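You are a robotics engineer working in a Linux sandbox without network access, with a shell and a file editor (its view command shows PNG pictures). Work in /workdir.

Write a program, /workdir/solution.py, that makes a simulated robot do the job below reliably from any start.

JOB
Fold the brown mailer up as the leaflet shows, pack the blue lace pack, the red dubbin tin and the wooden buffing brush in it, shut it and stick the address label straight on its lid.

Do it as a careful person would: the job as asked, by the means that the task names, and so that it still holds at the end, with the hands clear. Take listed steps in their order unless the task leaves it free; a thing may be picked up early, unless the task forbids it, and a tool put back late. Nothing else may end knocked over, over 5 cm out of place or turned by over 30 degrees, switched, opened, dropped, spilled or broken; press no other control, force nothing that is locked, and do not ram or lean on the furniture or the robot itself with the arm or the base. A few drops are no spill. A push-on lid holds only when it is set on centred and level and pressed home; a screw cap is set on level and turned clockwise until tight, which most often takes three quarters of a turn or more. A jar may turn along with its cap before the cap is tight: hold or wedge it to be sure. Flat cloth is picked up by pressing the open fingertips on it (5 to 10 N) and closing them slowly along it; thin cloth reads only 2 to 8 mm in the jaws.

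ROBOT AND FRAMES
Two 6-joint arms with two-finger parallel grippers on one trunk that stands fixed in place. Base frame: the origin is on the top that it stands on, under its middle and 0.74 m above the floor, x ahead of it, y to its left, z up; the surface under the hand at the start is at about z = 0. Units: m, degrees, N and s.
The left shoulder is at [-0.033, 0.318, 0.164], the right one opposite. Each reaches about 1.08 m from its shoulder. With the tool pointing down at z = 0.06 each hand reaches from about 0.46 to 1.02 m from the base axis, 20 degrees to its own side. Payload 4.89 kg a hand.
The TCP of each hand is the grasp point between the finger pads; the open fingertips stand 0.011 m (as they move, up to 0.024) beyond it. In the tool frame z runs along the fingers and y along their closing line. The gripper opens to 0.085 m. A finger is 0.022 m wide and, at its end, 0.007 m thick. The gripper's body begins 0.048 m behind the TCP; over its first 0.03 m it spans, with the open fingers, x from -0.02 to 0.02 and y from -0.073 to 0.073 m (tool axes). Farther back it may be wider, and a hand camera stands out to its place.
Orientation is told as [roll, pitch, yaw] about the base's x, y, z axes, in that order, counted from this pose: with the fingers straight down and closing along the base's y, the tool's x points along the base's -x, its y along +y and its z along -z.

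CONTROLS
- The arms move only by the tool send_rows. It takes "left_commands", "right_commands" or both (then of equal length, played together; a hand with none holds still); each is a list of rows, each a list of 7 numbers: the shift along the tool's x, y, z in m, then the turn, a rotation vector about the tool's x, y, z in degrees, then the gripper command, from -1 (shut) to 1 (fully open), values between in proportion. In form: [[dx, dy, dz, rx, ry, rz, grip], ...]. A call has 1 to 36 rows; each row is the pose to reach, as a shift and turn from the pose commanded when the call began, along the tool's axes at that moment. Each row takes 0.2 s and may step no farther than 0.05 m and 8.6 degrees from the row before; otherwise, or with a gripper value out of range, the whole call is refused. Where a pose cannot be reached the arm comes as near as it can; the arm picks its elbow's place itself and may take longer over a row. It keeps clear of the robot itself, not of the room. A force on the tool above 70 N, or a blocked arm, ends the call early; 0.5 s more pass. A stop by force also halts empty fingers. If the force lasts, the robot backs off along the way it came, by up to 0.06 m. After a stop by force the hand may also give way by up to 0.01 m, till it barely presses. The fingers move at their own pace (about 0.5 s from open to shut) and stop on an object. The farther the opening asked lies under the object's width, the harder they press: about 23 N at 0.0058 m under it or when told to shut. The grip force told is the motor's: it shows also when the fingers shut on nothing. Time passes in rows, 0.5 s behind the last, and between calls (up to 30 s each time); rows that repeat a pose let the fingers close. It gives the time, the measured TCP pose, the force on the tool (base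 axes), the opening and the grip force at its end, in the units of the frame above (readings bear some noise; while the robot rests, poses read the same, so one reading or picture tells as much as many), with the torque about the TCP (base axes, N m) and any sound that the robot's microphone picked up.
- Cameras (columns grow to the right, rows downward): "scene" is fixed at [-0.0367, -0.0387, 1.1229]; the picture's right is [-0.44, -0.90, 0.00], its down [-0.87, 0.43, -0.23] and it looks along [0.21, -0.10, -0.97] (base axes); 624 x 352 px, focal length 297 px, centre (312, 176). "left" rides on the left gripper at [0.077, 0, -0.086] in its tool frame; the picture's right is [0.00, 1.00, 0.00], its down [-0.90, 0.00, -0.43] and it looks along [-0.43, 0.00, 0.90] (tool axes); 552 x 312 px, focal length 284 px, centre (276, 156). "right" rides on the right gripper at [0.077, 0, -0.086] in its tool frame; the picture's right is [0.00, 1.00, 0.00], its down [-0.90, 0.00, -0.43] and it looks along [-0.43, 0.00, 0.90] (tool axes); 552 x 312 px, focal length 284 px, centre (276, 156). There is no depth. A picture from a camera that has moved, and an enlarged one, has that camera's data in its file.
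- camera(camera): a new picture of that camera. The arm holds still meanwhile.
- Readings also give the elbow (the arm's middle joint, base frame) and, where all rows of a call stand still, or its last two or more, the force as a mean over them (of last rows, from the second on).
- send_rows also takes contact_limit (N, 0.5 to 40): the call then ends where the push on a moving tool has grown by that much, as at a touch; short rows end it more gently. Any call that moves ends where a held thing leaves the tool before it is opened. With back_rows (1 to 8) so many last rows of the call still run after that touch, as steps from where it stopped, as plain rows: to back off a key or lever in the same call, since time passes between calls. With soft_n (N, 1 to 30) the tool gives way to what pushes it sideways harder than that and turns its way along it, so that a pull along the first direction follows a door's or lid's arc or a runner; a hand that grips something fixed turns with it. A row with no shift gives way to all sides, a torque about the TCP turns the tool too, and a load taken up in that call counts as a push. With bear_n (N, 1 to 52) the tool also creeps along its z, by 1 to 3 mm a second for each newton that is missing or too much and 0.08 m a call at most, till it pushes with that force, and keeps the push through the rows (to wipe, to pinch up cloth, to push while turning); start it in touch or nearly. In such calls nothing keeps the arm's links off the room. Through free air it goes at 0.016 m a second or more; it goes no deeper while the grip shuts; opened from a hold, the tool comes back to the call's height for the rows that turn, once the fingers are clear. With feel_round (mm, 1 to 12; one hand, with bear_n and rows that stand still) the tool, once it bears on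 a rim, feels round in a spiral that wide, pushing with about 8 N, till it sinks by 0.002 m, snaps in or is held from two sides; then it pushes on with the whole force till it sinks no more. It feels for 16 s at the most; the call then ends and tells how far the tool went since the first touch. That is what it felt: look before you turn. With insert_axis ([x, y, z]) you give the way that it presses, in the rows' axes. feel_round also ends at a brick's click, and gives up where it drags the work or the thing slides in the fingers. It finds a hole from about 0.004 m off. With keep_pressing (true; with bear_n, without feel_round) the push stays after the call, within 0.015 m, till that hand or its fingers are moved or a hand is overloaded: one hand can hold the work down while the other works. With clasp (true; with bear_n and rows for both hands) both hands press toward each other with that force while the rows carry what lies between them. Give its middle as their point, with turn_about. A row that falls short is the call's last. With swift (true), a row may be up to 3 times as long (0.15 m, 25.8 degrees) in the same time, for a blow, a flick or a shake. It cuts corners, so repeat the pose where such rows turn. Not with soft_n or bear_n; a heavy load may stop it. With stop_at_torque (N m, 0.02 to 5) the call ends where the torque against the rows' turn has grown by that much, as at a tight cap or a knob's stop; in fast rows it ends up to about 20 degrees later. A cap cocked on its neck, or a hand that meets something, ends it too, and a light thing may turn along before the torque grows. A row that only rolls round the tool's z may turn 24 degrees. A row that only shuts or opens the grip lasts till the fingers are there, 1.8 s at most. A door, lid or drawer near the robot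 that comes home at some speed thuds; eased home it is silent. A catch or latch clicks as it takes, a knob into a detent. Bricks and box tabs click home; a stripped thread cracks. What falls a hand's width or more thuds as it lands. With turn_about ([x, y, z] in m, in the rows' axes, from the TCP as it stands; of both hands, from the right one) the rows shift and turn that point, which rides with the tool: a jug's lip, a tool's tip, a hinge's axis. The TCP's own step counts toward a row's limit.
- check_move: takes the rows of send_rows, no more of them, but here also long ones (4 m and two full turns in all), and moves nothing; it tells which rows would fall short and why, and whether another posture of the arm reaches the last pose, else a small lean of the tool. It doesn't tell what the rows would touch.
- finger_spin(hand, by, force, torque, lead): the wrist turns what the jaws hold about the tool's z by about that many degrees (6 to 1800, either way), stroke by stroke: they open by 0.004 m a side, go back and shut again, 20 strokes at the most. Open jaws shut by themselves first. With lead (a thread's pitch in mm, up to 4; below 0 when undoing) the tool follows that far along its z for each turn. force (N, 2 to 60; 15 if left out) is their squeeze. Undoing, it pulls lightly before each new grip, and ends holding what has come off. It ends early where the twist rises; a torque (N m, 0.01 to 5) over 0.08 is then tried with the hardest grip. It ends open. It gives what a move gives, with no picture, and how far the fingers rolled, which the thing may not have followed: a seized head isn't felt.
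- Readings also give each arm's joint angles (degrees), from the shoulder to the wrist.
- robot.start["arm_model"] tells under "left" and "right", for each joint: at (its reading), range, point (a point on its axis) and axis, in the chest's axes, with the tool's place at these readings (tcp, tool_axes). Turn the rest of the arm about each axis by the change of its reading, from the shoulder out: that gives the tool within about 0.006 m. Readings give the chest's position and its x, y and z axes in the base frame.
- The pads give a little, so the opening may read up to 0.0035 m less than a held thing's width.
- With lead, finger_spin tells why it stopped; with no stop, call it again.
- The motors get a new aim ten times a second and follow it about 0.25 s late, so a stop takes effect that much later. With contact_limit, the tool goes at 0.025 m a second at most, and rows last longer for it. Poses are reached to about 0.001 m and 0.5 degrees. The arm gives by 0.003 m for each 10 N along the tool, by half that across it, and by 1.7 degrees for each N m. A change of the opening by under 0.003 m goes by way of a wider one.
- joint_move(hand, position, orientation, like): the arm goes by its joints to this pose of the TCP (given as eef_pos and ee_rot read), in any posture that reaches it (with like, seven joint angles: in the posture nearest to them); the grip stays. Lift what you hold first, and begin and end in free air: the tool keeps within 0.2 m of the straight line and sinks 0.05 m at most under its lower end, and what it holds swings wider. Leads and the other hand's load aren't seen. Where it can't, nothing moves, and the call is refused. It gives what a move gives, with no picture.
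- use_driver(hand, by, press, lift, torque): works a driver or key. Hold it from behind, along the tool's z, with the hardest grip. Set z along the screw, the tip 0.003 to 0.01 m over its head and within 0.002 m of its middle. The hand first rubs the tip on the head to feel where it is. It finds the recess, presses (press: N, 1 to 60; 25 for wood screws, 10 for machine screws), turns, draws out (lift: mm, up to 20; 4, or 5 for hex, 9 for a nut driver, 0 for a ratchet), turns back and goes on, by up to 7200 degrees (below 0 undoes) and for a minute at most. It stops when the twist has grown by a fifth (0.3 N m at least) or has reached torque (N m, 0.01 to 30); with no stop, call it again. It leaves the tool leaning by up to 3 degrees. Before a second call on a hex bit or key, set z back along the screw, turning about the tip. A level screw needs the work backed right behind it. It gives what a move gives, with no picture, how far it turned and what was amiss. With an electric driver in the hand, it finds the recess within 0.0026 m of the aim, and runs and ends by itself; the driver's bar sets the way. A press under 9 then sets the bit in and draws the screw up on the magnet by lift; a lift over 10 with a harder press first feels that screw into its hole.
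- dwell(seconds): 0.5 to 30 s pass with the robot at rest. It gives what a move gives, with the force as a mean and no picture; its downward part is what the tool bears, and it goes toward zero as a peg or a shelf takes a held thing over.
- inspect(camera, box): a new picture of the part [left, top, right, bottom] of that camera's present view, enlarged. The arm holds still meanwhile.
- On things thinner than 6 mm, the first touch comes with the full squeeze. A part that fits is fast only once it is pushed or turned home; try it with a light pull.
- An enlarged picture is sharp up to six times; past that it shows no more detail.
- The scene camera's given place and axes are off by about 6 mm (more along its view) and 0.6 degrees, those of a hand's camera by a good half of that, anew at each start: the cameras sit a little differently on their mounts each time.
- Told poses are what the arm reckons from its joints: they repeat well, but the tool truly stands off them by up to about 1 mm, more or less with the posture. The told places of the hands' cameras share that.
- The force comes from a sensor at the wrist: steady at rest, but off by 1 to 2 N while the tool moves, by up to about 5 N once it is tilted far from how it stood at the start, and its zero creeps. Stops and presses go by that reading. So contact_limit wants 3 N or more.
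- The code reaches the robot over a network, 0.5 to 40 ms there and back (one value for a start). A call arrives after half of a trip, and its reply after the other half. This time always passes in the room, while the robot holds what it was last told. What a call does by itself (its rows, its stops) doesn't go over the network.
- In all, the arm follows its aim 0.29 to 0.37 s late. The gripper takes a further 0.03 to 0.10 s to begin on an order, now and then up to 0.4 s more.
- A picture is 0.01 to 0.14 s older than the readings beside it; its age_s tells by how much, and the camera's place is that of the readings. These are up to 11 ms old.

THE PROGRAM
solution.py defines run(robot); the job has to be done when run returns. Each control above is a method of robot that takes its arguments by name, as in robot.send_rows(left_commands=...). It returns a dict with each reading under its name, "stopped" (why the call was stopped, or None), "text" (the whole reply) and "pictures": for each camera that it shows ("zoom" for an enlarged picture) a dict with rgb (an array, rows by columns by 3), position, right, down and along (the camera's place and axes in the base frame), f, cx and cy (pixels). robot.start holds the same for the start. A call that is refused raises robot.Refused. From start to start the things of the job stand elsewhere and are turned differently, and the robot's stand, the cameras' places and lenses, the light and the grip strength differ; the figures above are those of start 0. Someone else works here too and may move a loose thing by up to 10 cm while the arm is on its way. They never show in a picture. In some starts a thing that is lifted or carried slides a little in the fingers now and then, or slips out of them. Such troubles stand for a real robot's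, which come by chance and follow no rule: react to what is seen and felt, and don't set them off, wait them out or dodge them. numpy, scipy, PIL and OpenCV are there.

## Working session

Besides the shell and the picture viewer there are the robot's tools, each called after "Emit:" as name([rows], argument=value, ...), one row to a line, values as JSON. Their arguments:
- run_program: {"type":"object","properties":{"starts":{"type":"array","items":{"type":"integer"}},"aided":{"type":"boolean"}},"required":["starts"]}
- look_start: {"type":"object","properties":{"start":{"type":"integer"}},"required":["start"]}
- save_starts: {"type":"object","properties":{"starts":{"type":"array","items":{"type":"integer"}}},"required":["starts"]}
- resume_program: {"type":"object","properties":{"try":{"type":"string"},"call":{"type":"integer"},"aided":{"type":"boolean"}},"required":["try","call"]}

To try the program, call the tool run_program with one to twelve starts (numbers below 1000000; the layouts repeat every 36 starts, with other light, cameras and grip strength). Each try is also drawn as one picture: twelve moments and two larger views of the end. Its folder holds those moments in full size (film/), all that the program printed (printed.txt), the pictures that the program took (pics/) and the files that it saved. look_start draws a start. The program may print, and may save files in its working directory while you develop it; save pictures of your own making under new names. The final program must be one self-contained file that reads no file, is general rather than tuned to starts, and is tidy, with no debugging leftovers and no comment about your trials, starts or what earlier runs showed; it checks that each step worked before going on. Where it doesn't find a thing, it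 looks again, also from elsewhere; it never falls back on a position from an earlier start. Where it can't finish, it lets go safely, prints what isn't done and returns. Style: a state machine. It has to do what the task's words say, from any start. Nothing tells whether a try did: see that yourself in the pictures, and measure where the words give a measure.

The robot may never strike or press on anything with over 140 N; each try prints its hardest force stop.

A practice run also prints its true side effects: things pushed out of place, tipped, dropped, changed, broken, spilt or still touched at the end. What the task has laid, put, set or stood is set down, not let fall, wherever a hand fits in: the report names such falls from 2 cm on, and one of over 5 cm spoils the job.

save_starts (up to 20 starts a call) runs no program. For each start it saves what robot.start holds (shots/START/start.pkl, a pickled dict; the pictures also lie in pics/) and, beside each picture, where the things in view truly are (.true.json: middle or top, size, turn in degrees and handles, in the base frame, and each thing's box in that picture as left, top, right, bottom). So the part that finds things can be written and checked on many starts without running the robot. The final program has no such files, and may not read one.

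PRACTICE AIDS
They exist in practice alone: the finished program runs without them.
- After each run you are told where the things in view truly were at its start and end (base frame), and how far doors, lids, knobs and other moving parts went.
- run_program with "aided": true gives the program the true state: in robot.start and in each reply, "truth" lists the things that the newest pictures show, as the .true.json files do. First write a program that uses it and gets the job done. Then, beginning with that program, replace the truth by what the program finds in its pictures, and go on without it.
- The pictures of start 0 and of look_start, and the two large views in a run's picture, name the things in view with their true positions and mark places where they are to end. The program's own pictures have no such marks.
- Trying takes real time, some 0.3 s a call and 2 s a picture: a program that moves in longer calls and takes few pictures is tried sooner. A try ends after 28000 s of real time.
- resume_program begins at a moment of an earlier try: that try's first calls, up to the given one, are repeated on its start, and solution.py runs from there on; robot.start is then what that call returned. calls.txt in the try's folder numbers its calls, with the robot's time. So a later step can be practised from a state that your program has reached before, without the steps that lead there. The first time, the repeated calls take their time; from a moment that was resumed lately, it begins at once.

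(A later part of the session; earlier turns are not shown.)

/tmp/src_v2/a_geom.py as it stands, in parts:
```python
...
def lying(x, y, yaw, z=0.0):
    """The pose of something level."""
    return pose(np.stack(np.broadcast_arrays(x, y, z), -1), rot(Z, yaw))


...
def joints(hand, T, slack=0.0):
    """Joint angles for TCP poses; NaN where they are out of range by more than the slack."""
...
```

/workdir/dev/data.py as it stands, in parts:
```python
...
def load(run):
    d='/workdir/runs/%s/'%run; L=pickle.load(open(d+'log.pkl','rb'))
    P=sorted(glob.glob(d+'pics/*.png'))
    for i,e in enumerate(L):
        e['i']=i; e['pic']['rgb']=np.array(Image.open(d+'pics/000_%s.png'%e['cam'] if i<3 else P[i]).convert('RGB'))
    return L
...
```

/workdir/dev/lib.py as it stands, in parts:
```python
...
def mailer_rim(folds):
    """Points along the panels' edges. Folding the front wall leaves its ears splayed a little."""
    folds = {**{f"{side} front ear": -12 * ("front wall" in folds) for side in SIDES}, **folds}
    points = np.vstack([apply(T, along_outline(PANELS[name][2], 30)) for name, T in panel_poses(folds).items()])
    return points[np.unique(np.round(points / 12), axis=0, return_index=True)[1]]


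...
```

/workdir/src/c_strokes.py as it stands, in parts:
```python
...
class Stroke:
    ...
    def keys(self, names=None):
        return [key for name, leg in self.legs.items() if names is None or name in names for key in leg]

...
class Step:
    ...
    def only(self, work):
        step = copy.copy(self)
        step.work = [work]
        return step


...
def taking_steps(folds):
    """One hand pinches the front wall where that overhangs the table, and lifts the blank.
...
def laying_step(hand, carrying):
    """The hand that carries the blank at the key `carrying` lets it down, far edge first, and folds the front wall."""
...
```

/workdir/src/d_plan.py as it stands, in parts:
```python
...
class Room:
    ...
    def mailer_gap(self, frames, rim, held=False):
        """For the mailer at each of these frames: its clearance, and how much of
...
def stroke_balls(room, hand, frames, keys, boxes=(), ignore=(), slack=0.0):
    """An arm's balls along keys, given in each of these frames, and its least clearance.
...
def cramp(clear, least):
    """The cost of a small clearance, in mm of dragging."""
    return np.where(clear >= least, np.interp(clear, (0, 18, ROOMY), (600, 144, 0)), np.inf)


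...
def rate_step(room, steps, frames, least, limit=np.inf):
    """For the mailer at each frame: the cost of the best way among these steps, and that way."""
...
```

```bash
cd /workdir; sed -n 225,434p src/h_job.py; cat src/e_rig.py
```

```text
            self.play(helper, tip.legs["tip"], 30)
        self.play(hand, legs["come"] + legs["rest"])
        if tip:
            self.play(helper, tip.legs["shut"], 30)
            self.let_go(helper, tip)
            self.arrive({helper: hold}, alone=True)
            self.take_hold(helper, hold)
        self.play(hand, legs["lift"], 125)
        self.rig.dwell(5)
        self.play(hand, legs["leave"], 150)
        return self.end()

    def back_wall(self):
        hand, legs = self.begin()
        self.play(hand, legs["come"] + legs["fold"], 120)
        self.rig.dwell(11)
        self.play(hand, legs["leave"], 150)
        return self.end()

    def ears(self):
        hand, legs = self.begin()
        self.play(hand, legs["come"] + legs["sweep"] + legs["leave"], 125)
        return self.end()

    def side(self):
        (hand, legs), helper, hold = self.begin(), self.way.helper, self.way.helps["hold"]
        self.play(hand, legs["come"], 130)
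        if "under" in legs:
            self.play(helper, hold.legs["tip"], 30)
            self.play(hand, legs["under"], 125)
            self.play(helper, hold.legs["shut"], 30)
        self.play(hand, legs["lift"], 125)
        self.play(hand, legs["curl"] + legs["roll"], 40)
        return self.latch

    def latch(self):
        """The fingers bring the tabs over their slots, and the palm presses them home."""
        rig, hand, legs = self.rig, self.way.hand, self.way.legs
        for gap in (8.0, 6.0, 4.0):
            self.play(hand, legs["squeeze"], 10)
            rig.fingers(hand, gap)
            rig.press(hand, (self.placed(legs["home"])[0][0], gap), 28)
            rig.move({hand: [(rig.at(hand), gap)]})
            rig.fingers(hand, 30)
            self.play(hand, legs["leave"][:1])
            if "click" in rig.heard:
                break
        self.play(hand, legs["leave"][1:], 150)
        return self.end()

    def pick(self):
        rig, room, way = self.rig, self.room, self.way
        hand, (name,) = way.hand, way.step.result
        fetch, (width, length, height) = way.work.fetch.changed(inv(room.frames[name])), GOODS[name]
        for _ in range(2):
            rig.travel({hand: fetch.changed(room.frames[name]).keys() + self.placed(way.work.keys())})
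            if self.eyes.find_thing(name, 2.5) > 20:
                raise Moved(f"the {name} has moved")
        reach = width / 2 + 22
        fingertips = apply(room.frames[name] @ fetch.legs["come"][-1][0], dots((-12, 12), (-reach, reach), 20))
        ledge = max(room.level_at(tip) for tip in fingertips) - room.frames[name][2, 3]
        way.taken = fetch.changed(shifted(room.frames[name], max(ledge - 3, 0) * Z)).legs
        rig.travel({hand: way.taken["come"] + self.placed(way.work.keys())})
        way.begun = True
        rig.move({hand: way.taken["come"][:-1]}, 80)
        touched = rig.move({hand: way.taken["come"][-1:]}, 20, contact_limit=7)
        if touched or self.setbacks < TRIES / 2 and not self.eyes.sees_in_place(name, hand):
            raise Moved(f"the {name} is not between the fingers")
        if not rig.grip(hand, width):
            raise Trouble(f"the fingers did not shut on the {name}")
        middles = [(0, y, height / 2) for y in np.linspace(-1, 1, 3) * (length - width) / 2]
        rig.loads[hand] = apply(inv(goods_grip(name)), middles), 28, room.table
        del room.blocks[name]
        rig.move({hand: way.taken["leave"]}, 80)
        return self.stow

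    def stow(self):
        rig, way = self.rig, self.way
        hand, legs, (name,) = way.hand, way.legs, way.step.result
        self.deliver()
        if rig.squeeze(hand) < 3:
            raise Trouble(f"the {name} has slipped out")
        self.play(hand, legs["come"], 70)
        self.play(hand, legs["down"], 25, contact_limit=8)
        rig.unload(hand)
        self.room.frames[name] = self.room.mailer @ pose((*PACKED_AT[name], CARD))
        rig.fingers(hand, legs["leave"][0][1])
        self.play(hand, legs["leave"][1:], 80)
        return self.verify

    def wing(self):
        hand, legs = self.begin()
        self.play(hand, legs["fold"], 70)
        self.rig.dwell(4)
        self.play(hand, legs["leave"], 100)
        return self.end()

    def shut(self):
        rig, (hand, legs) = self.rig, self.begin()
        self.play(hand, legs["take"], 120)
        rig.fingers(hand, 0)
        if rig.opening(hand) < CARD / 2:
            raise Trouble("the fingers did not get the tuck flap")
        self.play(hand, legs["crease"], 40)
        rig.dwell(2)
        self.play(hand, legs["ease"], 60)
        rig.fingers(hand, 30)
        for name, speed in (("over", 120), ("guide", 45), ("close", 40)):
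            self.play(hand, legs[name], speed)
        self.play(hand, legs["home"][:-1], 60)
        rig.press(hand, self.placed(legs["home"])[-1], 15)
        rig.dwell(4)
        self.play(hand, legs["leave"], 100)
        return self.end()

    def peel(self):
        rig, room, way = self.rig, self.room, self.way
        hand, fetch = way.hand, way.work.fetch.changed(inv(room.frames["label"]))
        self.eyes.look_at(apply(room.frames["feeder"], FIGURES["feeder"].marks), 220, [hand])
        if self.eyes.find_thing("feeder", 1.8) > 12:
            raise Moved("the feeder has moved")
        peel = fetch.changed(room.frames["label"])
        rig.travel({hand: peel.keys() + self.placed(way.work.keys())})
        self.eyes.check_feeder(hand)
        rig.rehearse(hand, peel.keys())
        rig.move({hand: peel.legs["come"]}, 60)
        rig.fingers(hand, 0)
        rig.move({hand: peel.legs["peel"]}, 30)
        rig.move({hand: peel.legs["leave"]}, 80)
        if rig.opening(hand) < PAPER:
            raise Trouble("the fingers did not get the label")
        way.begun, way.taken = True, peel.legs
        rig.loads[hand] = apply(inv(fetch.legs["come"][-1][0]), dots((-25, 25), (-22, 22), -10)), 38, room.table
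        return self.stick

    def stick(self):
        way = self.way
        self.deliver()
        self.rig.unload(way.hand)
        self.play(way.hand, way.legs["come"] + way.legs["lay"], 45, settle=2)
        if self.rig.try_travel({way.helper: self.placed(way.helps["hold"].keys())}, alone=True):
            self.take_hold(way.helper, way.helps["hold"], 15)
        self.play(way.hand, way.legs["free"], 15)
        self.play(way.hand, way.legs["leave"], 25)
        self.rig.back_off(way.helper, 0)
        return self.verify

    def smooth(self):
        rig, hand, legs = self.rig, self.way.hand, self.way.legs
        self.arrive({hand: self.way.work})
        self.eyes.check_mailer()
        for T, gap in self.placed(legs["dabs"]):
            rig.move({hand: [(shifted(T, 14 * Z), gap)]}, 60, settle=2)
            rig.press(hand, (T, gap), 12)
            rig.move({hand: [(shifted(T, 14 * Z), gap)]})
        self.play(hand, legs["leave"])
        return self.verify

    def verify(self):
        room, step, self.way = self.room, self.way.step, None
        if step.name == "pack":
            worked = self.eyes.sees_packed(*step.result)
        elif step.name == "ears":
            worked = self.eyes.sees_ears_in(step.result)
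        elif step.name in ("label", "smooth"):
            self.label_spot = self.eyes.find_stuck_label()
            worked = self.label_spot is not None
        else:
            worked = self.eyes.sees_folded(step.result) and (step.name != "side" or "click" in self.rig.heard)
        if not worked:
            raise Trouble(f"the step '{step.name}' did not work")
        room.folds.update(step.result)
        for name in step.result:
            room.blocks.pop(name, None)
        self.itinerary, self.setbacks, self.tried, self.rig.heard = self.itinerary[1:], 0, None, ""
        room.tight = min(room.tight, TIGHT) if self.itinerary else TIGHT
        return self.plan

    def recover(self):
        way, self.itinerary, self.hauls_made = self.way, [], 0
        if self.rig.loads:
            self.put_back(way)
        for wider, hand in itertools.product((16, 0), (way.hand, way.helper) if way else HANDS):
            self.rig.back_off(hand, wider)
        if self.setbacks >= TRIES:
            return self.finish
        return self.verify if way and way.begun else self.plan if self.surveyed else self.survey

    def put_back(self, way):
        """What the hand still holds is set down where it was taken, or else straight below."""
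        rig, hand, (name,) = self.rig, way.hand, way.step.result
        holds = rig.squeeze(hand) > 3
        if holds:
            rig.try_travel({hand: way.taken["leave"]})
        rig.unload(hand)
        if name in GOODS:
            self.room.put(name, spot_of(rig.aim[hand] @ inv(goods_grip(name))))
            self.eyes.seen_as[name] = FIGURES[name]
        if holds:
            rig.nudge(hand, (way.taken["come"][-1][0][2, 3] - rig.aim[hand][2, 3]) * Z, contact_limit=6)

    def finish(self):
        undone = [task for flag, task in TASKS.items() if flag not in self.room.folds]
        if self.label_spot and abs(self.label_spot[2]) > 5:
            undone.append(f"set the label straight (it is {abs(self.label_spot[2]):.0f} degrees off)")
        print("Not done: " + "; ".join(undone) if undone else "The parcel is packed, shut and labelled.")


def run(robot):
    Job(robot).run()


# --------------------------------------------------------------------------
# Moving the hands
# --------------------------------------------------------------------------

GIVE = 0.3  # mm that the arm yields for each newton along the tool
FIRM = 16.0  # N of grip that hold the goods; the full grip may crush them


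def command(start, T, gap):
    return [float(value) for value in (*(inv(start) @ T)[:3, 3] / 1000, *turn_between(start, T), 2 * gap / OPEN - 1)]


def is_slight(shortfall):
    short = re.search(r"short by ([\d.]+) m and ([\d.]+)", shortfall)
    return bool(short) and float(short[1]) < 0.011 and float(short[2]) < 5


class Rig:
    """The robot, moved through keys (pose, finger gap) in the base frame."""

    def __init__(self, robot, room):
        self.robot, self.room, self.reading = robot, room, robot.start
        self.aim = {hand: self.at(hand) for hand in HANDS}
        self.gap = {hand: min(self.opening(hand), OPEN) for hand in HANDS}
        self.shut = dict.fromkeys(HANDS, 0.0)  # the gap that is asked for where a key has none
        self.loads = {}  # hand: (balls in the tool's frame, their radii, the x and y to keep them within) for what it carries
        self.heard = ""

    def at(self, hand):
        axes = Rotation.from_euler("xyz", self.reading[f"{hand}_ee_rot"], degrees=True).as_matrix() @ DOWN
        return pose(1000 * np.array(self.reading[f"{hand}_eef_pos"]), axes)

    def opening(self, hand):
        return 1000 * self.reading[f"{hand}_finger_gap"]

    def force(self, hand):
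        return np.array(self.reading[f"{hand}_contact_force"])

    def squeeze(self, hand):
        return self.reading[f"{hand}_grip_force"]

    def angles(self, hand):
        read, aimed = np.delete(self.reading[f"{hand}_joint angles"], 2), joints(hand, self.aim[hand], 12)
        read[4] = 180 - read[4] if hand == "left" else read[4]
        return np.where(np.isnan(aimed), read, aimed)

    def balls(self, hand):
        return arm_shape(hand, self.angles(hand), self.gap[hand])[1]

    def send(self, rows, **options):
        """Plays rows {hand: keys}. Returns whether an asked-for touch ended them."""
        while any(rows.values()):
            count = min(np.argmax([norm(turn_between(self.aim[hand], T)) > 165 for T, _ in keys[:36]] + [True])
                        for hand, keys in rows.items())
            commands = {f"{hand}_commands": self.commands(hand, keys[:count]) for hand, keys in rows.items()}
            self.reading = self.robot.send_rows(**commands, **options)
            self.heard += self.reading.get("heard", "")
            stopped = self.reading["stopped"] or next(
                (text for name, text in self.reading.items() if "out of reach" in name), None)
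            if stopped:
                return self.go_on(stopped, rows, count, options)
            rows = {hand: keys[count:] for hand, keys in rows.items()}
        return False

    def go_on(self, stopped, rows, count, options):
        """Deals with a call that ended early. Card that springs off the fingers ends one, and
        so does a row that falls a little short: after these the rows go on."""
        idle = {hand: [(self.aim[hand], self.gap[hand])] for hand in HANDS if hand not in rows}
        self.aim.update({hand: self.at(hand) for hand in (HANDS if self.reading["stopped"] else rows)})
        if "as was asked" in stopped:
            return True
        sprung = "left the tool" in stopped
        if sprung and any(hand in self.loads for hand in rows):
            raise Trouble("what the hand held has slipped out")
        if not sprung and not is_slight(stopped):
            raise (Cramped if "short by" in stopped else Trouble)(f"the arm stopped: {stopped}")
        if any(norm(keys[0][0][:3, 3] - self.aim[hand][:3, 3]) > 2 for hand, keys in idle.items()):
            self.move(idle, 60)
        done = int(re.search(r"\d+|$", stopped)[0] or count) - sprung
        rest = {hand: keys[done:] for hand, keys in rows.items()}
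        self.gap.update({hand: keys[0][1] for hand, keys in rest.items() if keys})
        return self.move(rest, 245, **options)

    def commands(self, hand, keys):
        start, rows = self.aim[hand], []
        for T, gap in keys:
            if abs(gap - self.gap[hand]) > 3.2 or gap == 0:
                self.gap[hand] = gap
            rows.append(command(start, T, self.gap[hand]))
            self.aim[hand] = T
        return rows

    def rehearse(self, hand, keys):
        """Asks the robot whether it would take a hand through these keys."""
        keys = thinned(keys)
        rows = [command(self.aim[hand], *keys[k]) for k in np.linspace(0, len(keys) - 1, min(len(keys), 36), dtype=int)]
        for name, text in self.robot.check_move(**{f"{hand}_commands": rows}).items():
            if "fall short" in name and not is_slight(text):
                raise Cramped(f"the arm would stop: {text}")

    def move(self, ways, speed=100.0, settle=0, **options):
        """Moves the hands together through their keys {hand: keys}, at up to speed mm/s."""
        rows = {hand: [(self.aim[hand], self.gap[hand])] for hand in ways}
        for keys in zip(*ways.values()):
            pairs = [(rows[hand][-1], (T, gap or self.shut[hand])) for hand, (T, gap) in zip(ways, keys)]
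            need = max(max(norm(B[:3, 3] - A[:3, 3]) / (0.2 * speed), norm(turn_between(A, B)) / 8.2)
                       for (A, _), (B, _) in pairs)
            count = max(1, int(np.ceil(need - 1e-6)))
            for hand, ((A, a), (B, b)) in zip(ways, pairs):
                rows[hand] += [(blend(A, B, u), a + u * (b - a)) for u in np.arange(1, count + 1) / count]
        return self.send({hand: keys[1:] + keys[-1:] * settle for hand, keys in rows.items()}, **options)

    def nudge(self, hand, shift, speed=30.0, **options):
        return self.move({hand: [(shifted(self.aim[hand], shift), self.gap[hand])]}, speed, **options)

    def fingers(self, hand, gap):
        self.move({hand: [(self.aim[hand], gap)]}, settle=1)

    def grip(self, hand, width):
        """Shuts the fingers, firmly but no harder, on something at most this wide. Returns whether they hold it."""
        gap = width + 2.0
        while gap > 10:
            self.gap[hand] = gap = gap - (2 if self.squeeze(hand) > 4 else 3.5)
            self.fingers(hand, gap)
            if self.squeeze(hand) > FIRM:
                self.shut[hand] = gap
                return self.opening(hand) < width + 6
        return False

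    def unload(self, hand):
        self.shut[hand] = 0.0
        del self.loads[hand]

    def dwell(self, seconds):
        self.reading = self.robot.dwell(seconds=seconds)

    def routes(self, moves, berth, shy):
        """The routes for moves (hand, joint angles, gap) made one after the other, or None."""
        boxes = self.room.card(as_seen=berth < 5)
        arms = {hand: (self.angles(hand), self.gap[hand]) for hand in HANDS}
        legs = []
        for hand, q, gap in moves:
            other = arm_shape(OTHER[hand], *arms[OTHER[hand]])[1]
            if arms_gap(arm_shape(hand, q, gap)[1], other) < shy - 5:
                return None
            legs.append((hand, arms[hand][0], q, max(gap, arms[hand][1]), other))
            arms[hand] = q, gap
        routes = []
        for hand, start, end, gap, other in legs:
            gap_at = functools.partial(self.room.travel_gap, hand, gap=gap, other=other, boxes=boxes,
                                       load=self.loads.get(hand), shy=shy)
            routes.append(find_route(gap_at, start, end, berth))
            if routes[-1] is None:
                return None
        return routes

    def follow(self, hand, route, gap):
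        """Takes a hand along a route. Small errors add up on a long way, so its aim is then taken afresh."""
        poses = arm_shape(hand, route, gap)[0]
        kept = [0]
        for k in range(1, len(poses) - 1):
            A, B = poses[kept[-1]], poses[k + 1]
            if norm(B[:3, 3] - A[:3, 3]) > 96 or norm(turn_between(A, B)) > 16.4 or \
                    np.abs(route[k + 1] - route[kept[-1]])[:5].max() > 14:
                kept.append(k)
        if np.ptp(route, axis=0).max() > 0.01 or gap != self.gap[hand]:
            self.move({hand: [(poses[k], gap) for k in kept[1:] + [-1]]}, 240, settle=3)
            self.aim[hand] = self.at(hand)

    def rests(self, hand, balls):
        """Postures in which an arm keeps clear of the other one's balls, the nearest first."""
        now = self.angles(hand)
        postures = np.vstack([now, RESTS + now * (0, 0, 0, 0, 0, 1)])
        boxes = self.room.card()
        clear = self.room.travel_gap(hand, postures[:, None], self.gap[hand], balls, boxes).min(1)
        clear[0] = clear[0] if self.aim[hand][2, 3] > 300 else -np.inf
        cost = cramp(clear, 0) + np.abs(postures - now).max(1)
        return [(hand, postures[k], self.gap[hand]) for k in np.argsort(cost) if np.isfinite(cost[k])]

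    def travel(self, strokes, alone=False):
        if not self.try_travel(strokes, alone):
            raise Cramped("the arms find no clear way")

    def try_travel(self, strokes, alone=False, shy=0.0):
        """Takes hands through free air to the first of their keys {hand: keys}.
        Unless one is to move alone, a hand without keys gets out of their way.
        Where the robot stops them short of itself, they draw apart and go on with a wider berth."""
        goals = {hand: (hand, joints(hand, keys[0][0], 4), keys[0][1]) for hand, keys in strokes.items()}
        if np.isnan([q for _, q, _ in goals.values()]).any():
            return False
        orders = list(itertools.permutations(goals.values())) if alone or len(goals) == 2 else []
        for hand in () if alone else goals:
            last = [goals[OTHER[hand]]] if len(goals) == 2 else []
            for rest in self.rests(OTHER[hand], key_balls(hand, strokes[hand]))[:4]:
                orders.append([rest, goals[hand], *last])
                orders += [[aside, rest, goals[hand], *last] for aside in self.rests(hand, arm_shape(*rest)[1][None])[:1]]
        for berth, moves in itertools.product((22, 11, 5, 2), orders):
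            routes = self.routes(moves, berth, shy)
            if routes:
                break
        else:
            return False
        try:
            for (hand, _, gap), route in zip(moves, routes):
                self.follow(hand, route, gap)
            return True
        except Cramped:
            for hand in 2 * tuple(goals if alone else HANDS):
                self.make_room(hand, shy + 10)
            if shy >= 20:
                raise
            return self.try_travel(strokes, alone, shy + 10)

    def clearance(self, hand, T, boxes, shy=0.0):
        gap = self.room.travel_gap(hand, joints(hand, T, 2), self.gap[hand], self.balls(OTHER[hand]), boxes,
                                   self.loads.get(hand), shy)
        return np.nan_to_num(gap, nan=-1000, neginf=-1000)

    def attempt(self, hand, T, gap):
        """Whether a short, straight move went through."""
        with contextlib.suppress(Trouble):
            return not self.move({hand: [(T, gap)]}, 60, settle=1)

    def make_room(self, hand, shy):
        """Takes a hand in free air one step toward where it has most room."""
        ways = shifted(self.aim[hand], list(itertools.product((0, -12, 12), repeat=3)))
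        clear = self.clearance(hand, ways, self.room.card(), shy)
        better = [ways[k] for k in np.argsort(-clear)[:3] if clear[0] < min(clear[k], ROOMY)]
        any(self.attempt(hand, T, self.gap[hand]) for T in better)

    def press(self, hand, on, force):
        """Presses the fingertips down with about this force on what is expected at the key `on`."""
        free = self.force(hand)[2]
        self.move({hand: [(shifted(on[0], -GIVE * force * Z), on[1])]}, 30, settle=1)
        for _ in range(6):
            missing = force - (self.force(hand)[2] - free)
            if abs(missing) < 1.5 + 0.15 * force:
                return
            self.nudge(hand, -GIVE * missing * Z, settle=1)
        raise Trouble("the fingers do not bear where they should")

    def slide(self, hand, keys, force):
        """Moves pressed fingertips along with a steady force, and lifts them off."""
        self.move({hand: keys}, 70, bear_n=force)
        self.nudge(hand, 12 * Z, settle=2)
        self.aim[hand] = self.at(hand)

    def feel(self, hand, on):
        """How much higher than at the key `on` the fingertips meet what is under them."""
        self.press(hand, on, 5)
        return self.at(hand)[2, 3] - on[0][2, 3]

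    def back_off(self, hand, wider):
        """Opens a hand that may be touching something, and draws it back and up as far as there is room."""
        clearance, attempt = functools.partial(self.clearance, hand), functools.partial(self.attempt, hand)
        self.aim[hand] = self.at(hand)
        if wider and clearance(self.aim[hand], self.room.card()) < 8:
            attempt(self.aim[hand], min(self.opening(hand) + wider, OPEN))
        for _ in range(6):
            here, back = self.aim[hand], -self.aim[hand][:3, 2]
            ways = [shifted(here, shift) for shift in (30 * back + 4 * Z, 20 * back + 20 * Z, 30 * Z)]
            ways += sorted((shifted(here, 20 * (Z + heading(way))) for way in range(0, 360, 45)),
                           key=lambda T: -clearance(T, []))[:3]
            ways = [T for T in ways if clearance(T, []) > np.clip(clearance(here, []), -100, 0) - 2]
            if clearance(here, self.room.card()) >= 8 or not any(attempt(T, self.gap[hand]) for T in ways):
                break
```

```bash
cd /workdir; sed -n 1,262p src/c_strokes.py; sed -n 440,561p src/d_plan.py
```

```text
# --------------------------------------------------------------------------
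# What the hands do, in the mailer's frame
# --------------------------------------------------------------------------

class Stroke:
    """One hand's way through a step: named legs, each a list of (pose, finger gap).
    It begins and ends in free air. It needs the table under the points `bears` and none under
    `voids`. `fetch` is a stroke in the base frame by which the hand first gets what it brings."""

    def __init__(self, cost=0.0, bears=(), voids=(), **legs):
        self.cost, self.legs = cost, legs
        self.bears, self.voids = np.reshape(bears, (-1, 3)), np.reshape(voids, (-1, 3))
        self.hands, self.fetch = HANDS, None

    def after(self, fetch, hand, cost):
        stroke = self.changed(np.eye(4), cost=cost)
        stroke.hands, stroke.fetch = (hand,), fetch
        return stroke

    def only_presses(self):
        return list(self.legs) == ["come", "on", "leave"]

    def keys(self, names=None):
        return [key for name, leg in self.legs.items() if names is None or name in names for key in leg]

    def changed(self, before, after=np.eye(4), cost=0.0):
        legs = {name: [(before @ T @ after, gap) for T, gap in leg] for name, leg in self.legs.items()}
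        return Stroke(self.cost + cost, apply(before, self.bears), apply(before, self.voids), **legs)

    def on_side(self, s):
        """This stroke, laid out for the right side, on side s."""
        return self if s > 0 else self.changed(FLIP_X, FLIP_Y)

    def either_way(self, cost=0.0):
        """This stroke, and the same with the camera on the other side."""
        return [self, self.changed(np.eye(4), lying(0, 0, 180), cost)]


class Step:
    """The ways to do a step: strokes for the working hand and, for each job of the
    other hand, its strokes and the legs of the work that it lasts through (None for all).
    `changes` are the folds that the mailer goes through, by (leg, key) of the work."""

    def __init__(self, name, folds, work, changes, cost=0.0, **helps):
        self.name, self.work, self.cost, self.helps = name, work, cost, helps
        shapes = {moment: {**folds, **change} for moment, change in changes.items()}
        self.result = list(changes.values())[-1]
        self.before = standing_boxes([folds])
        self.moments = {moment: standing_boxes([shape]) for moment, shape in shapes.items()}
        self.rims = [mailer_rim(shape) for shape in shapes.values()]

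    def boxes_in(self, legs):
        """The mailer's blocks all through these legs of the work (None for all)."""
        during = [box for (leg, _), boxes in self.moments.items() if not legs or leg in legs for box in boxes]
        return list({box.frame.tobytes(): box for box in during}.values()) or self.before

    def only(self, work):
        step = copy.copy(self)
        step.work = [work]
        return step


END = ("leave", -1)


def key(tip, camera, lean=0.0, toward=0.0, gap=0.0):
    return tool(tip, camera, lean, toward, gap), gap


def presses(x, y, camera, z=CARD, above=45.0, lean=0.0, toward=0.0, gap=OPEN):
    """Fingertips pressed on the card."""
    tip = np.array([x, y, z]) + bool(lean) * 11 * (sin(lean) * Z - cos(lean) * heading(toward))
    over, near, on = (key(tip + h * Z, camera, lean, toward, gap) for h in (above, 8, 0))
    return Stroke(2 * lean, (x, y, 0), come=[over, near], on=[on], leave=[near, over]).either_way()


def front_pinches(places, roll=0, bears=(), heel=185, height=44):
    """The front wall taken from above at these (x, lean along it), to tip the mailer's
    right side up by `roll` about a line that lies `heel` from its middle."""
    strokes = []
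    for x, lean in places:
        over, astride, down = (key((x, y, z), 0, lean, 0, 60) for y, z in ((-68, 100), (-68, 60), (-58.9, height)))
        legs = dict(come=[over, astride, down], shut=[(down[0], 0.0)])
        if roll:
            legs["tip"] = [(hinge((-heel * np.sign(roll), 0, 0), Y, -roll) @ down[0], 0.0)]
        strokes += Stroke(2 * abs(lean), bears, **legs, leave=[astride, over]).either_way()
    return strokes


def edge_pushes(x, y, outward, z, rim):
    """Fingers that push an edge at (x, y), and the frames that the mailer goes through then.
    Open fingers push it straight on. Pushed off its middle by shut fingers, it swings about a
    point on the other side of its middle, the farther off the more its weight is spread."""
    middle, along = rim.mean(0) * (1, 1, 0), heading(outward + 90)
    lever, spread = ((x, y, 0) - middle) @ along, 0.87 * np.mean(norm(rim[rim[:, 2] < CARD] - middle) ** 2)
    if x * y:
        gap, motion = 0.0, hinge(middle - spread / lever * along, Z, np.clip(lever / 14, -10, 10) * np.arange(8))
    else:
        gap, motion = 75.0, pose(np.outer(-20 * np.arange(8), heading(outward)))
    over, near, on, push, off = (key((x, y, z + up) + out * heading(outward), outward, gap=gap)
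                                 for out, up in ((22, 45), (22, 8), (22, 0), (11, 0), (22, 3)))
    stroke = Stroke(0, (x, y, 0), come=[over, near], on=[on], push=[push], leave=[off, over])
    return [(way, motion[None]) for way in stroke.either_way()]


CREEP = 0.84  # the share of their way that the card follows pressed fingertips


def slides(x, y):
    """Fingertips that press on the card at (x, y) and draw it any way; it trails a little behind them."""
    shifts = np.array([np.outer(18 * np.arange(8), heading(way)) for way in range(0, 360, 30)])
    turns = np.cross((x, y - 66, 0), shifts)[..., 2] / 3300
    return [(stroke, pose(shifts) @ hinge((x, y, 0), Z, turns)) for stroke in presses(x, y, 90 * (x == 0), gap=0.0)]


def shoves(folds):
    """The ways to move the flat blank or the shut box: (stroke, the motions that it can give)."""
    if folds:
        edges = [(x, 60.5 * s, 90 * s, 50) for x in (-80, 0, 80) for s in (-1, 1)] + [(105, 0, 0, 50), (-105, 0, 180, 50)]
        places = []
    else:
        right = [(88, 280, 0), (152, 176, -37), (225, 54.5, 90), (225, -54.5, 270), (154, -95, 0), (263, 30, 0)]
        edges = [(0, -135.5, 270, 0), (0, 321, 90, 0)]
        edges += [(s * x, y, 90 - s * (90 - outward), 0) for x, y, outward in right for s in (1, -1)]
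        places = [(0, 235), (0, -95), (220, 0), (-220, 0)]
    return ([shove for edge in edges for shove in edge_pushes(*edge, mailer_rim(folds))]
            + [shove for place in places for shove in slides(*place)])


def drag_grips(folds):
    """The holds for the half-made box: a pinch on its front wall, and a press on a flat side flap."""
    flaps = [220 * s for side, s in SIDES.items() if f"{side} outer wall" not in folds]
    return front_pinches([(-65, 0), (65, 0)], height=54) + [grip for x in flaps for grip in presses(x, 0, 0, gap=0.0)]


def under_panel(crease, outward, angle, radius, below):
    """A point on the outer side of a panel that is folded up by angle."""
    along, up = cos(angle) * outward + sin(angle) * Z, cos(angle) * Z - sin(angle) * outward
    return np.asarray(crease, float) + radius * along - below * up


def front_wall_steps(folds):
    """One fingertip lifts the edge a little by friction and hands it over to the flank of the
    other. Both then fold the wall well past upright, so that it springs back to nearly upright."""
    def flanks(first, second):
        """The hand with its two fingers' leading corners at these (y, z)."""
        (y, z), (dy, dz) = np.add(first, second) / 2, np.subtract(first, second)
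        turn = rot(Z, -atan2(dy, 56)) @ rot(Y, atan2(dz, 56))
        return pose((55, y, z), turn) @ tool((0, -11, 0), 270, gap=50), 50.0

    def level(y, z):
        return flanks((y, z), (y, z))

    def behind(angle, radius=58):
        return level(*under_panel((0, -58.9, 1.5), -Y, angle, radius, 1.5)[1:])

    def holds(pushed_at):
        """The blank would swivel about shut fingers that press far beside the push."""
        return [way.on_side(s) for s in (1, -1) for x, lean, toward, gap in
                ((45, 0, 0, OPEN), (45, 18, 90, OPEN), (72, 25, 0, 0), (72, 30, 45, 0), (72, 35, 90, 0), (10, 32, 60, 0))
                if gap or abs(s * x - pushed_at) < 70
                for way in presses(x, 36 - lean / 8, 90, lean=lean, toward=toward, gap=gap)]

    edge = -135.5
    stroke = Stroke(
        bears=(55, -100, 0),
        come=[level(-110, 45), level(-85, 10)],
        on=[level(-85, CARD)],
        off=[level(-85, 10)],
        aside=[flanks((edge - 8, 10), (edge - 15, 11)), flanks((edge - 8, 2), (edge - 15, 3))],
        lift=[flanks((edge + a, za), (edge + b, zb)) for a, za, b, zb in
              ((-7, 0, -14, 1), (5, 0, -2, 1), (5, 0, -2, 1), (5, 4, -2, 1), (5, 9, -2, 1), (5, 9, 5, 1),
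               (-1, 9, 7, 1), (0, 9, 8, 9))],
        fold=[level(-58.9 - 70 * cos(a) - 1.5 * sin(a), 75 * sin(a) - 7) for a in (15, 25, 35, 45, 55, 65)]
        + [behind(a) for a in (75, 90, 105, 120, 132, 143)] + [behind(153, 56)],
        leave=[behind(a) for a in (120, 95, 70, 55)] + [behind(58, 115)])
    changes = {moment: {"front wall": a} for moment, a in ((("fold", 1), 20), (("fold", -1), 145), (END, 80))}
    return [Step("front wall", folds, work.either_way(), changes, hold=(holds(x), None))
            for x, work in ((55, stroke), (-55, stroke.on_side(-1)), (0, stroke.changed(pose(-55 * X), cost=20)))]


CARRIED = 5, 50  # the front wall's bend and the blank's height once it is taken up


def front_bent(grip, bend, up=0.0, gap=0.0):
    """The key for a grip on the flat front wall, with the wall bent up and its crease raised."""
    return shifted(hinge((0, -58.9, 1.5), X, -bend) @ grip, up * Z), gap


def taking_steps(folds):
    """One hand pinches the front wall where that overhangs the table, and lifts the blank.
    No part of it may then lie under the robot's feet."""
    work = []
    for toward, camera in itertools.product((240, 270, 300), (90, -90)):
        grip, out = tool((0, -100, 1.5), toward + camera, 90, toward), 60 * heading(toward)
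        pinch = front_bent(grip, 20)[0]
        work.append(Stroke(
            voids=(0, -100, 0),
            come=[(shifted(pinch, shift), 44.0) for shift in (out + 80 * Z, out - 10 * Z, -10 * Z)] + [(pinch, 10.0)],
            leave=[front_bent(grip, *CARRIED)]))
    lifted = {name: 12 for name in ("left outer wall", "right outer wall", "back wall")}
    return [Step("carry", folds, work, {("come", 0): lifted, END: {"front wall": 80}})]


def laying_step(hand, carrying):
    """The hand that carries the blank at the key `carrying` lets it down, far edge first, and folds the front wall."""
    grip = inv(front_bent(np.eye(4), *CARRIED)[0]) @ carrying[0]
    stroke = Stroke(
        bears=[(0, -60, 0), (0, 250, 0)],
        come=[front_bent(grip, 0, 140)],
        fold=[front_bent(grip, bend, max(110 - 3.4 * bend, 4)) for bend in (10, 20, 32, 50, 70, 90, 110, 125, 138)],
        ease=[front_bent(grip, bend, 2) for bend in (120, 100, 82)],
        leave=[front_bent(grip, 82, 65, 50.0)])
    stroke.hands = (hand,)
    return Step("lay", {}, [stroke], {("fold", -1): {"front wall": 138}, END: {"front wall": 80}})


def behind_lid(toward, x, angle, radius):
    """The shut fingers, leaning toward a heading, with their flank against the outer side of
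    the back wall or of what is in line with it."""
    late = min(angle / 60, 1)
    lean = max(40 - angle / 3 + (1 - late) * (10 - toward / 9), 15)
    toward += late * (max(toward, 60) - toward)
    corner = under_panel((x + late * (40 - x), 58.9, 1.5), Y, angle, radius, 1.5)
    return key(corner + 11 * (cos(lean) * heading(toward) - sin(lean) * Z), toward + 180, lean, toward)


LID_EDGE = ((90, 50, 246), (45, 70, 243), (0, 72, 226))  # heading, x and radius of a finger under it


def flap_holds():
    return [presses(x, y, 0, lean=lean, gap=60)[0].on_side(s) for s in (1, -1)
            for x, y, lean in ((222, 0, 0), (200, 0, 25), (150, -10, 45))]


def lid_lifting_steps(folds):
    """A finger gets under the tuck flap, where that overhangs the table or while the other hand tips the blank.
    It swings the lid and the back wall up with a side flap held down, or less far with the floor held."""
    def strokes(low, top, rest):
        for toward, x, radius in LID_EDGE:
            under, gap = behind_lid(toward, x, low, radius)
            come = [shifted(under, d * heading(toward) + h * Z) for d, h in ((32, 48 - 4.5 * low), (30, 0), (0, 0))]
            yield from Stroke(
                voids=[(x, 59 + radius, 0), come[1][:3, 3]] * (low < 0),
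                come=[(T, gap) for T in come],
                rest=[behind_lid(toward, x, 5, radius)],
                lift=[behind_lid(toward, x, a, min(radius, 246 - a / 6)) for a in (*range(15, top, 15), top)],
                leave=[behind_lid(toward, x, a, 247 - a / 7) for a in np.linspace(top - 20, rest - 16, 4)]
                + [behind_lid(toward, x, rest - 14, 300)],
            ).either_way()

    floor_holds = [presses(x, -15, 270, above=100, lean=12, toward=270)[0] for x in (-40, 40)]
    steps = []
    for (holds, top, rest, cost), s in itertools.product(((flap_holds(), 120, 56, 0), (floor_holds, 100, 40, 120)), (1, -1)):
        changes = {moment: {"back wall": a} for moment, a in
                   ((("lift", 0), 15), (("lift", 3), 60), (("lift", -1), top - 10), (END, rest))}
        tips = front_pinches([(-45, 0), (45, 0), (-45 * s, -20 * s)], 11 * s, [(-150 * s, 205, 0), (-200 * s, 0, 0)])
        for low, helps in ((4, dict(hold=(holds, ("rest", "lift", "leave")), tip=(tips, ("come", "rest")))),
                           (-10, dict(hold=(holds, None)))):
            ways = [way.on_side(s) for way in strokes(low, top, rest)]
        return self.ways[goal]


def hauls(room, folds, sources=None, costs=np.zeros(1)):
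    kind = DragMap if "front wall" in folds and "lid" not in folds else ShoveTree
    return kind(room, folds, spot_of(room.mailer)[None] if sources is None else sources, costs)


def rate_spots(room, steps, spots, fares, slack=0.0, best=np.inf):
    """The cost of getting to each spot and doing one of the steps there, and the ways.
    Spots that cost more than the best one by over `slack` are left out."""
    costs, ways = np.full(len(fares), np.inf), np.empty(len(fares), object)
    order = np.argsort(fares)
    for k in range(0, len(order), 500):
        rows = order[k:k + 500][fares[order[k:k + 500]] < best + slack]
        if not len(rows):
            break
        costs[rows], ways[rows] = rate_step(room, steps, lying(*spots[rows].T), room.tight + 4, best + slack - fares[rows])
        costs[rows] += fares[rows]
        best = min(best, costs[rows].min())
    return costs, ways


def spot_distance(a, b):
    return norm(wrap(a - b, np.array([1e9, 1e9, 360])) * (1, 1, 2.5))


def plan_ahead(room, next_steps, folds, slack, *sources):
    """Finds places for all the steps of a stage, so that none leads into a dead end.
    Returns the source set out from and a list of (a step's result, its spot), or None."""
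    groups = [list(group) for _, group in itertools.groupby(next_steps(room, folds), lambda step: step.result)]
    if not groups:
        return sources[1].argmin(), []
    reach, options = hauls(room, folds, *sources), []
    for steps in groups:
        best = min((costs.min() for costs, _ in options), default=np.inf)
        options.append((rate_spots(room, steps, reach.spots, reach.cost, slack, best)[0], steps[0].result))
    for costs, result in sorted(options, key=lambda option: option[0].min()):
        rows = np.flatnonzero(np.isfinite(costs))
        found = len(rows) and plan_ahead(room, next_steps, {**folds, **result}, slack, reach.spots[rows], costs[rows])
        if found:
            row = rows[found[0]]
            return reach.way_to(row)[0], [(result, reach.spots[row])] + found[1]
    return None


def plan_stage(room, next_steps):
    """An itinerary for a stage, with less clearance where it takes that, or else a free choice of its next step."""
    while True:
        found = plan_ahead(room, next_steps, room.folds, 300) or plan_ahead(room, next_steps, room.folds, np.inf)
        if found or room.tight <= SNUG:
            return found[1] if found else [(None, None)]
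        room.tight -= 4


def plan_step(room, steps, content, aim=None):
    """Returns the next haul toward where one of the steps can be done, near the spot `aim`, or
    else the way to do it here, if any. The mailer stays where it is if that costs under `content`."""
    def detour(spots):
        return 0 if aim is None else np.interp(spot_distance(spots, aim), (20, 70), (0, 500), right=np.inf)

    (best,), (way,) = rate_step(room, steps, room.mailer[None], room.tight)
    best += detour(spot_of(room.mailer))
    if best >= content:
        reach = hauls(room, room.folds)
        costs = rate_spots(room, steps, reach.spots, reach.cost + detour(reach.spots), best=best)[0]
        if costs.min() < best - 10:
            return reach.way_to(costs.argmin())[1], None
    return None, way


def laying_places(room, step):
    """A few frames between the arms at which the carried blank can be laid down, the best first."""
    spots = np.array(list(itertools.product(np.arange(160, room.table[1, 0], 40), range(-400, 401, 40), range(0, 360, 15))))
    costs = rate_step(room, [step], lying(*spots.T), 15)[0] + np.abs(spots[:, 1]) / 4
    costs += cramp(room.mailer_gap(lying(*spots.T), mailer_rim({}) + 20 * Z)[0] - 35, 0)
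    return [lying(*spots[k]) for k in np.argsort(costs)[:20:4] if np.isfinite(costs[k])]


def joint_line(a, b):
    return np.linspace(a, b, int((np.abs(b - a) / (2, 2, 2, 4, 4, 7)).max()) + 2)


def find_route(gap_at, start, goal, berth):
    """Joint angles from start to goal that keep clear, or None. Two trees are grown toward each other."""
    ends = np.array([start, goal])
    end_gaps = gap_at(ends)
    scale = np.array([1, 1, 1, 0.6, 0.6, 0.25])

    def clear_part(a, b):
        line = joint_line(a, b)
        wanted = np.minimum((end_gaps - 2 + berth / 44 * norm((line[:, None] - ends) * scale)).min(1), berth)
        return line[:np.argmin(np.append(gap_at(line) >= wanted, False))]

    def joined(a, b):
        return len(clear_part(a, b)) == len(joint_line(a, b))

    def grow(tree, target):
        branch = min(tree, key=lambda each: norm((each[-1] - target) * scale))
        part = clear_part(branch[-1], target)
        if len(part) > 1:
            tree.append(branch + [part[-1]])
        return len(part) > 1

    chance = np.random.default_rng(0)
    trees = [[start]], [[goal]]
    for attempt in range(250):
        if joined(trees[0][-1][-1], trees[1][-1][-1]):
            break
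        spread = min(10 + attempt / 2, 50) * chance.normal(size=6)
        target = np.clip(start + chance.uniform() * (goal - start) + spread - (0, 10, 5, 0, 0, 0), *JOINT_RANGE.T)
        if grow(trees[attempt % 2], target):
            grow(trees[1 - attempt % 2], trees[attempt % 2][-1][-1])
    else:
        return None
    corners = trees[0][-1] + trees[1][-1][::-1]
    route = np.vstack([joint_line(a, b) for a, b in zip(corners, corners[1:])])
    for _ in range(60 * (len(corners) > 2)):
        i, j = np.sort(chance.integers(len(route), size=2))
        if joined(route[i], route[j]):
            route = np.vstack([route[:i], joint_line(route[i], route[j]), route[j + 1:]])
    return route
```

```bash
cd /workdir/dev; sed -n 60,240p ../src/a_geom.py; cat > c27.py <<'E'
from fake import *
V=lambda v:','.join('%.0f'%x for x in v)
room,aim,gap,loads,way=pickle.load(open('/tmp/c26.pkl','rb'))
hand=way.hand; print(hand, np.round(way.legs['leave'][0][0],2), room.walls, joints(hand,aim[hand]))
spots = np.array(list(itertools.product(np.arange(160, room.table[1, 0], 40), range(-400, 401, 40), range(0, 360, 15))))
F=lying(*spots.T)
c2=cramp(room.mailer_gap(F, mailer_rim({}) + 20 * Z)[0] - 35, 0); print('placeable',np.isfinite(c2).sum(),len(c2))
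for w in taking_steps({})[0].work:
    step=laying_step(hand,w.legs['leave'][0]); s=step.work[0]
    q=joints(hand,F[:,None]@np.array([T for T,_ in s.keys()]))
    ok=np.isfinite(q).all(2)
    print('take',room.tight, rate_step(room,[taking_steps({})[0].only(w)],room.mailer[None],0)[0], 'reach',ok[np.isfinite(c2)].sum(0), (ok.all(1)&np.isfinite(c2)).sum())
    b,c=stroke_balls(room,hand,F[np.isfinite(c2)],s.keys()); print('  clear',np.sort(c)[-5:], np.isfinite(rate_step(room,[step],F,15)[0]+c2).sum())
E
OMP_NUM_THREADS=1 python c27.py
```

```text
def norm(v):
    return np.sqrt(np.einsum("...i,...i", v, v))


def heading(degrees):
    return np.array([cos(degrees), sin(degrees), 0.0])


def rot(axis, degrees):
    """Rotation matrices about one unit axis."""
    x, y, z = axis
    cross = np.array([(0, -z, y), (z, 0, -x), (-y, x, 0)], float)
    angle = np.asarray(degrees, float)[..., None, None]
    return np.eye(3) + sin(angle) * cross + (1 - cos(angle)) * (cross @ cross)


def pose(place=(0, 0, 0), axes=np.eye(3)):
    T = np.zeros(np.broadcast_shapes(np.shape(place)[:-1], np.shape(axes)[:-2]) + (4, 4))
    T[..., :3, :3], T[..., :3, 3], T[..., 3, 3] = axes, place, 1
    return T


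def lying(x, y, yaw, z=0.0):
    """The pose of something level."""
    return pose(np.stack(np.broadcast_arrays(x, y, z), -1), rot(Z, yaw))


def spot_of(T):
    """x, y and yaw of something level."""
    return np.stack([T[..., 0, 3], T[..., 1, 3], atan2(T[..., 1, 0], T[..., 0, 0])], -1)


def hinge(point, axis, degrees):
    """A turn about an axis through a point."""
    R = rot(axis, degrees)
    return pose(point - R @ np.asarray(point, float), R)


inv = np.linalg.inv


def apply(T, points):
    points = np.asarray(points, float)
    if points.ndim == 1:
        return T[..., :3, :3] @ points + T[..., :3, 3]
    return points @ np.swapaxes(T[..., :3, :3], -1, -2) + T[..., None, :3, 3]


def shifted(T, shift):
    return pose(shift) @ T


def turn_between(A, B):
    return Rotation.from_matrix(A[:3, :3].T @ B[:3, :3]).as_rotvec(degrees=True)


def blend(A, B, share):
    turn = Rotation.from_rotvec(share * turn_between(A, B), degrees=True).as_matrix()
    return pose(A[:3, 3] + share * (B[:3, 3] - A[:3, 3]), A[:3, :3] @ turn)


# --------------------------------------------------------------------------
# The arms
# --------------------------------------------------------------------------

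HANDS = ("left", "right")
OTHER = {"left": "right", "right": "left"}
OPEN = 85.0
SHOULDER = np.array([60.0, -420.0, 164.0])  # the left arm mirrors the right one
UPPER_ARM, FOREARM, WRIST_ASIDE, WRIST, HAND = 425.0, 392.0, 134.0, 100.0, 242.0
JOINT_RANGE = np.array([[-165, 165], [-60, 108], [18, 160], [-60, 200], [18, 162], [-171, 171]], float)

# The arm as a chain of balls (radius, place), from its foot to its fingertips.
ARM = ([(66, dict(shoulder=1, up=d)) for d in (-120, -50, 15)]
       + [(60, dict(shoulder=1, aside=d)) for d in (80, 155)]
       + [(52, dict(shoulder=1, aside=138, upper=d)) for d in (75, 145, 215, 285, 355)]
       + [(57, dict(elbow=1, aside=d)) for d in (140, 80, 15)]
       + [(42, dict(elbow=1, fore=d)) for d in (60, 115, 170, 225, 280, 335)]
       + [(r, dict(wrist=1, aside=d)) for r, d in ((56, -147), (52, -100), (45, -50))]
       + [(42, dict(wrist=1, ahead=d)) for d in (-8, 45)]
       + [(r, dict(tcp=1, x=x, z=z)) for r, x, z in
          ((42, 0, -262), (42, 0, -235), (41, 0, -205), (40, 0, -175), (40, 0, -140), (39, 0, -105), (34, 0, -72),
           (20, 81, -94), (13, 55, -110), (24, -42, -93))]
       + [ball for s in (1, -1) for ball in
          ((21, dict(tcp=1, y=43 * s, pad=0.24 * s, z=-66)), (22, dict(tcp=1, y=30 * s, pad=0.56 * s, z=-35)),
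           (16, dict(tcp=1, y=8 * s, pad=s, tip=1, z=-32)), (12, dict(tcp=1, y=3 * s, pad=s, tip=1, z=-11)))])
ARM_RADII = np.float32([radius for radius, _ in ARM])
WARY_RADII = ARM_RADII + np.repeat(np.float32([36, 10, 22, 36, 24, 8, 0, 3, 0]), (1, 2, 7, 1, 2, 7, 2, 4, 16))
TRUNK, FOREARM_BALLS = slice(0, 10), slice(13, 20)
MOVING, LINKS, WRIST_ON, GRIPPER = slice(3, None), slice(3, 28), slice(19, None), slice(28, None)


def finger_length(gap):
    """How far the fingertips stand beyond the TCP at this opening."""
    return 24.2 - 57 * (0.996 - np.sqrt(1 - (np.asarray(gap) / 114 - 0.0906) ** 2))


def tool(tip, camera, lean=0.0, toward=0.0, gap=0.0):
    """The TCP pose with the fingertips at tip, the camera on the side of the
    heading `camera`, and the hand leaning toward the heading `toward`."""
    axes = rot(heading(toward + 90), lean) @ rot(Z, camera - 180) @ DOWN
    return pose(np.asarray(tip, float) - finger_length(gap) * axes[:, 2], axes)


def joints(hand, T, slack=0.0):
    """Joint angles for TCP poses; NaN where they are out of range by more than the slack."""
    if hand == "left":
        T = FLIP_Y @ T @ FLIP_Y
    wrist = T[..., :3, 3] - HAND * T[..., :3, 2] - SHOULDER
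    with np.errstate(invalid="ignore"):
        out = np.sqrt(wrist[..., 0] ** 2 + wrist[..., 1] ** 2 - WRIST_ASIDE ** 2)
        q1 = wrap(atan2(wrist[..., 1], wrist[..., 0]) - atan2(WRIST_ASIDE, out))
        axes = rot(Z, -q1) @ T[..., :3, :3]
        q5 = np.degrees(np.arccos(-axes[..., 1, 2]))
        pitch = atan2(-axes[..., 0, 2], -axes[..., 2, 2])
        r, h = out - WRIST * cos(pitch), wrist[..., 2] + WRIST * sin(pitch)
        q3 = np.degrees(np.arccos((r * r + h * h - UPPER_ARM ** 2 - FOREARM ** 2) / (2 * UPPER_ARM * FOREARM)))
        q2 = atan2(r, h) - atan2(FOREARM * sin(q3), UPPER_ARM + FOREARM * cos(q3))
        roll = np.swapaxes(rot(Y, pitch) @ rot(X, q5 - 90) @ DOWN, -1, -2) @ axes
        q = np.stack([q1, q2, q3, wrap(q2 + q3 - pitch - 100) + 100, q5, atan2(roll[..., 1, 0], roll[..., 0, 0])], -1)
        within = ((q > JOINT_RANGE[:, 0] - slack) & (q < JOINT_RANGE[:, 1] + slack)).all(-1) & (out > 70 - 5 * slack)
    return np.where(within[..., None], q, np.nan)


def outreach(q):
    """How far the wrist is out from the shoulder's axis. Over that axis the robot loses track of the posture."""
    return UPPER_ARM * sin(q[..., 1]) + FOREARM * sin(q[..., 1] + q[..., 2]) + WRIST * cos(q[..., 1] + q[..., 2] - q[..., 3])


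def arm_shape(hand, q, gap):
    """The TCP poses and the middles of the arm's balls at these joint angles."""
    swing = rot(Z, q[..., 0])
    aside = swing @ Y
    upper, fore = swing @ rot(Y, q[..., 1]) @ Z, swing @ rot(Y, q[..., 1] + q[..., 2]) @ Z
    pitched = swing @ rot(Y, q[..., 1] + q[..., 2] - q[..., 3])
    ahead = pitched @ X
    axes = pitched @ rot(X, q[..., 4] - 90) @ DOWN @ rot(Z, q[..., 5])
    elbow = SHOULDER + UPPER_ARM * upper + 7 * aside
    wrist = elbow + FOREARM * fore + 127 * aside
    tcp = wrist + WRIST * ahead + HAND * axes[..., 2]
    half, tip = np.asarray(gap)[..., None] / 2, finger_length(gap)[..., None]
    x, y, z = np.moveaxis(axes, -1, 0)
    parts = dict(shoulder=SHOULDER, elbow=elbow, wrist=wrist, tcp=tcp, up=Z, aside=aside, upper=upper, fore=fore,
                 ahead=ahead, x=x, y=y, z=z, pad=half * y, tip=tip * z)
    weights = np.float32([[place.get(name, 0) for name in parts] for _, place in ARM])
    T, balls = pose(tcp, axes), weights @ np.stack(np.broadcast_arrays(*parts.values()), -2, dtype=np.float32)
    if hand == "left":
        T, balls = FLIP_Y @ T @ FLIP_Y, balls * np.float32([1, -1, 1])
    return T, balls


def ball_gap(a, a_radii, b, b_radii):
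    """The least distance between two sets of balls."""
    gaps = a @ np.swapaxes(-2 * b, -1, -2)
    gaps += np.einsum("...i,...i", a, a)[..., :, None] + 1
    gaps += np.einsum("...i,...i", b, b)[..., None, :]
    np.sqrt(gaps, out=gaps)
    gaps -= np.float32(a_radii[:, None] + b_radii)
    return gaps.min((-1, -2))


def arms_gap(a, b):
    """How far two arms are from where the robot would stop them; it keeps more berth than they need."""
    return ball_gap(a, WARY_RADII, b, WARY_RADII)


def own_gap(balls):
    """How far an arm is from where the robot would stop it short of itself."""
    return np.minimum(*(ball_gap(balls[..., a, :], WARY_RADII[a], balls[..., b, :], WARY_RADII[b])
                        for a, b in ((TRUNK, WRIST_ON), (FOREARM_BALLS, GRIPPER))))


def key_balls(hand, keys):
    return arm_shape(hand, joints(hand, np.array([T for T, _ in keys]), 8), np.array([gap for _, gap in keys]))[1]


RESTS = np.array([(swing, *bend, 90, 0) for swing in range(-140, 101, 20) for bend in ((-21, 106, 85), (-5, 94, 89))], float)
FAR_OFF = np.full((len(ARM), 3), 3000, np.float32)
FEET = {"left": SHOULDER[:2] * (1, -1), "right": SHOULDER[:2]}
right [[   1.     0.     0.    -0. ]
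 [  -0.    -0.1    1.  -124. ]
 [   0.    -1.    -0.1   57.2]
 [   0.     0.     0.     1. ]] [[-1000. -1300.]
 [  745.   750.]] [-157.6   44.5   93.1   52.7  102.7   91.1]
placeable 583 7056
take 6.0 [inf] reach [ 70  83 139 178 270 435 494 510 484 392 504 504 476 462] 12
  clear [-19.4 -15.4  -4.1  -3.1  -2.2] 0
take 6.0 [inf] reach [ 70  83 139 173 266 429 489 491 463 375 484 493 472 460] 0
  clear [-inf -inf -inf -inf -inf] 0
take 6.0 [8.] reach [ 59  77 160 201 327 457 525 546 526 491 533 545 504 492] 21
  clear [-47.  -41.1 -30.9 -21.1 -13.9] 0
take 6.0 [8.] reach [ 59  77 167 210 328 453 515 535 515 485 521 535 494 482] 37
  clear [-4.1  8.  35.9 37.8 42.7] 3
take 6.0 [73.3] reach [ 73  88 160 213 289 412 476 490 467 398 478 489 454 445] 1
  clear [-inf -inf -inf -inf -inf] 0
take 6.0 [73.3] reach [ 73  88 158 218 300 419 466 489 480 407 489 481 448 439] 46
  clear [45.3 49.2 51.1 53.1 59.8] 20
```

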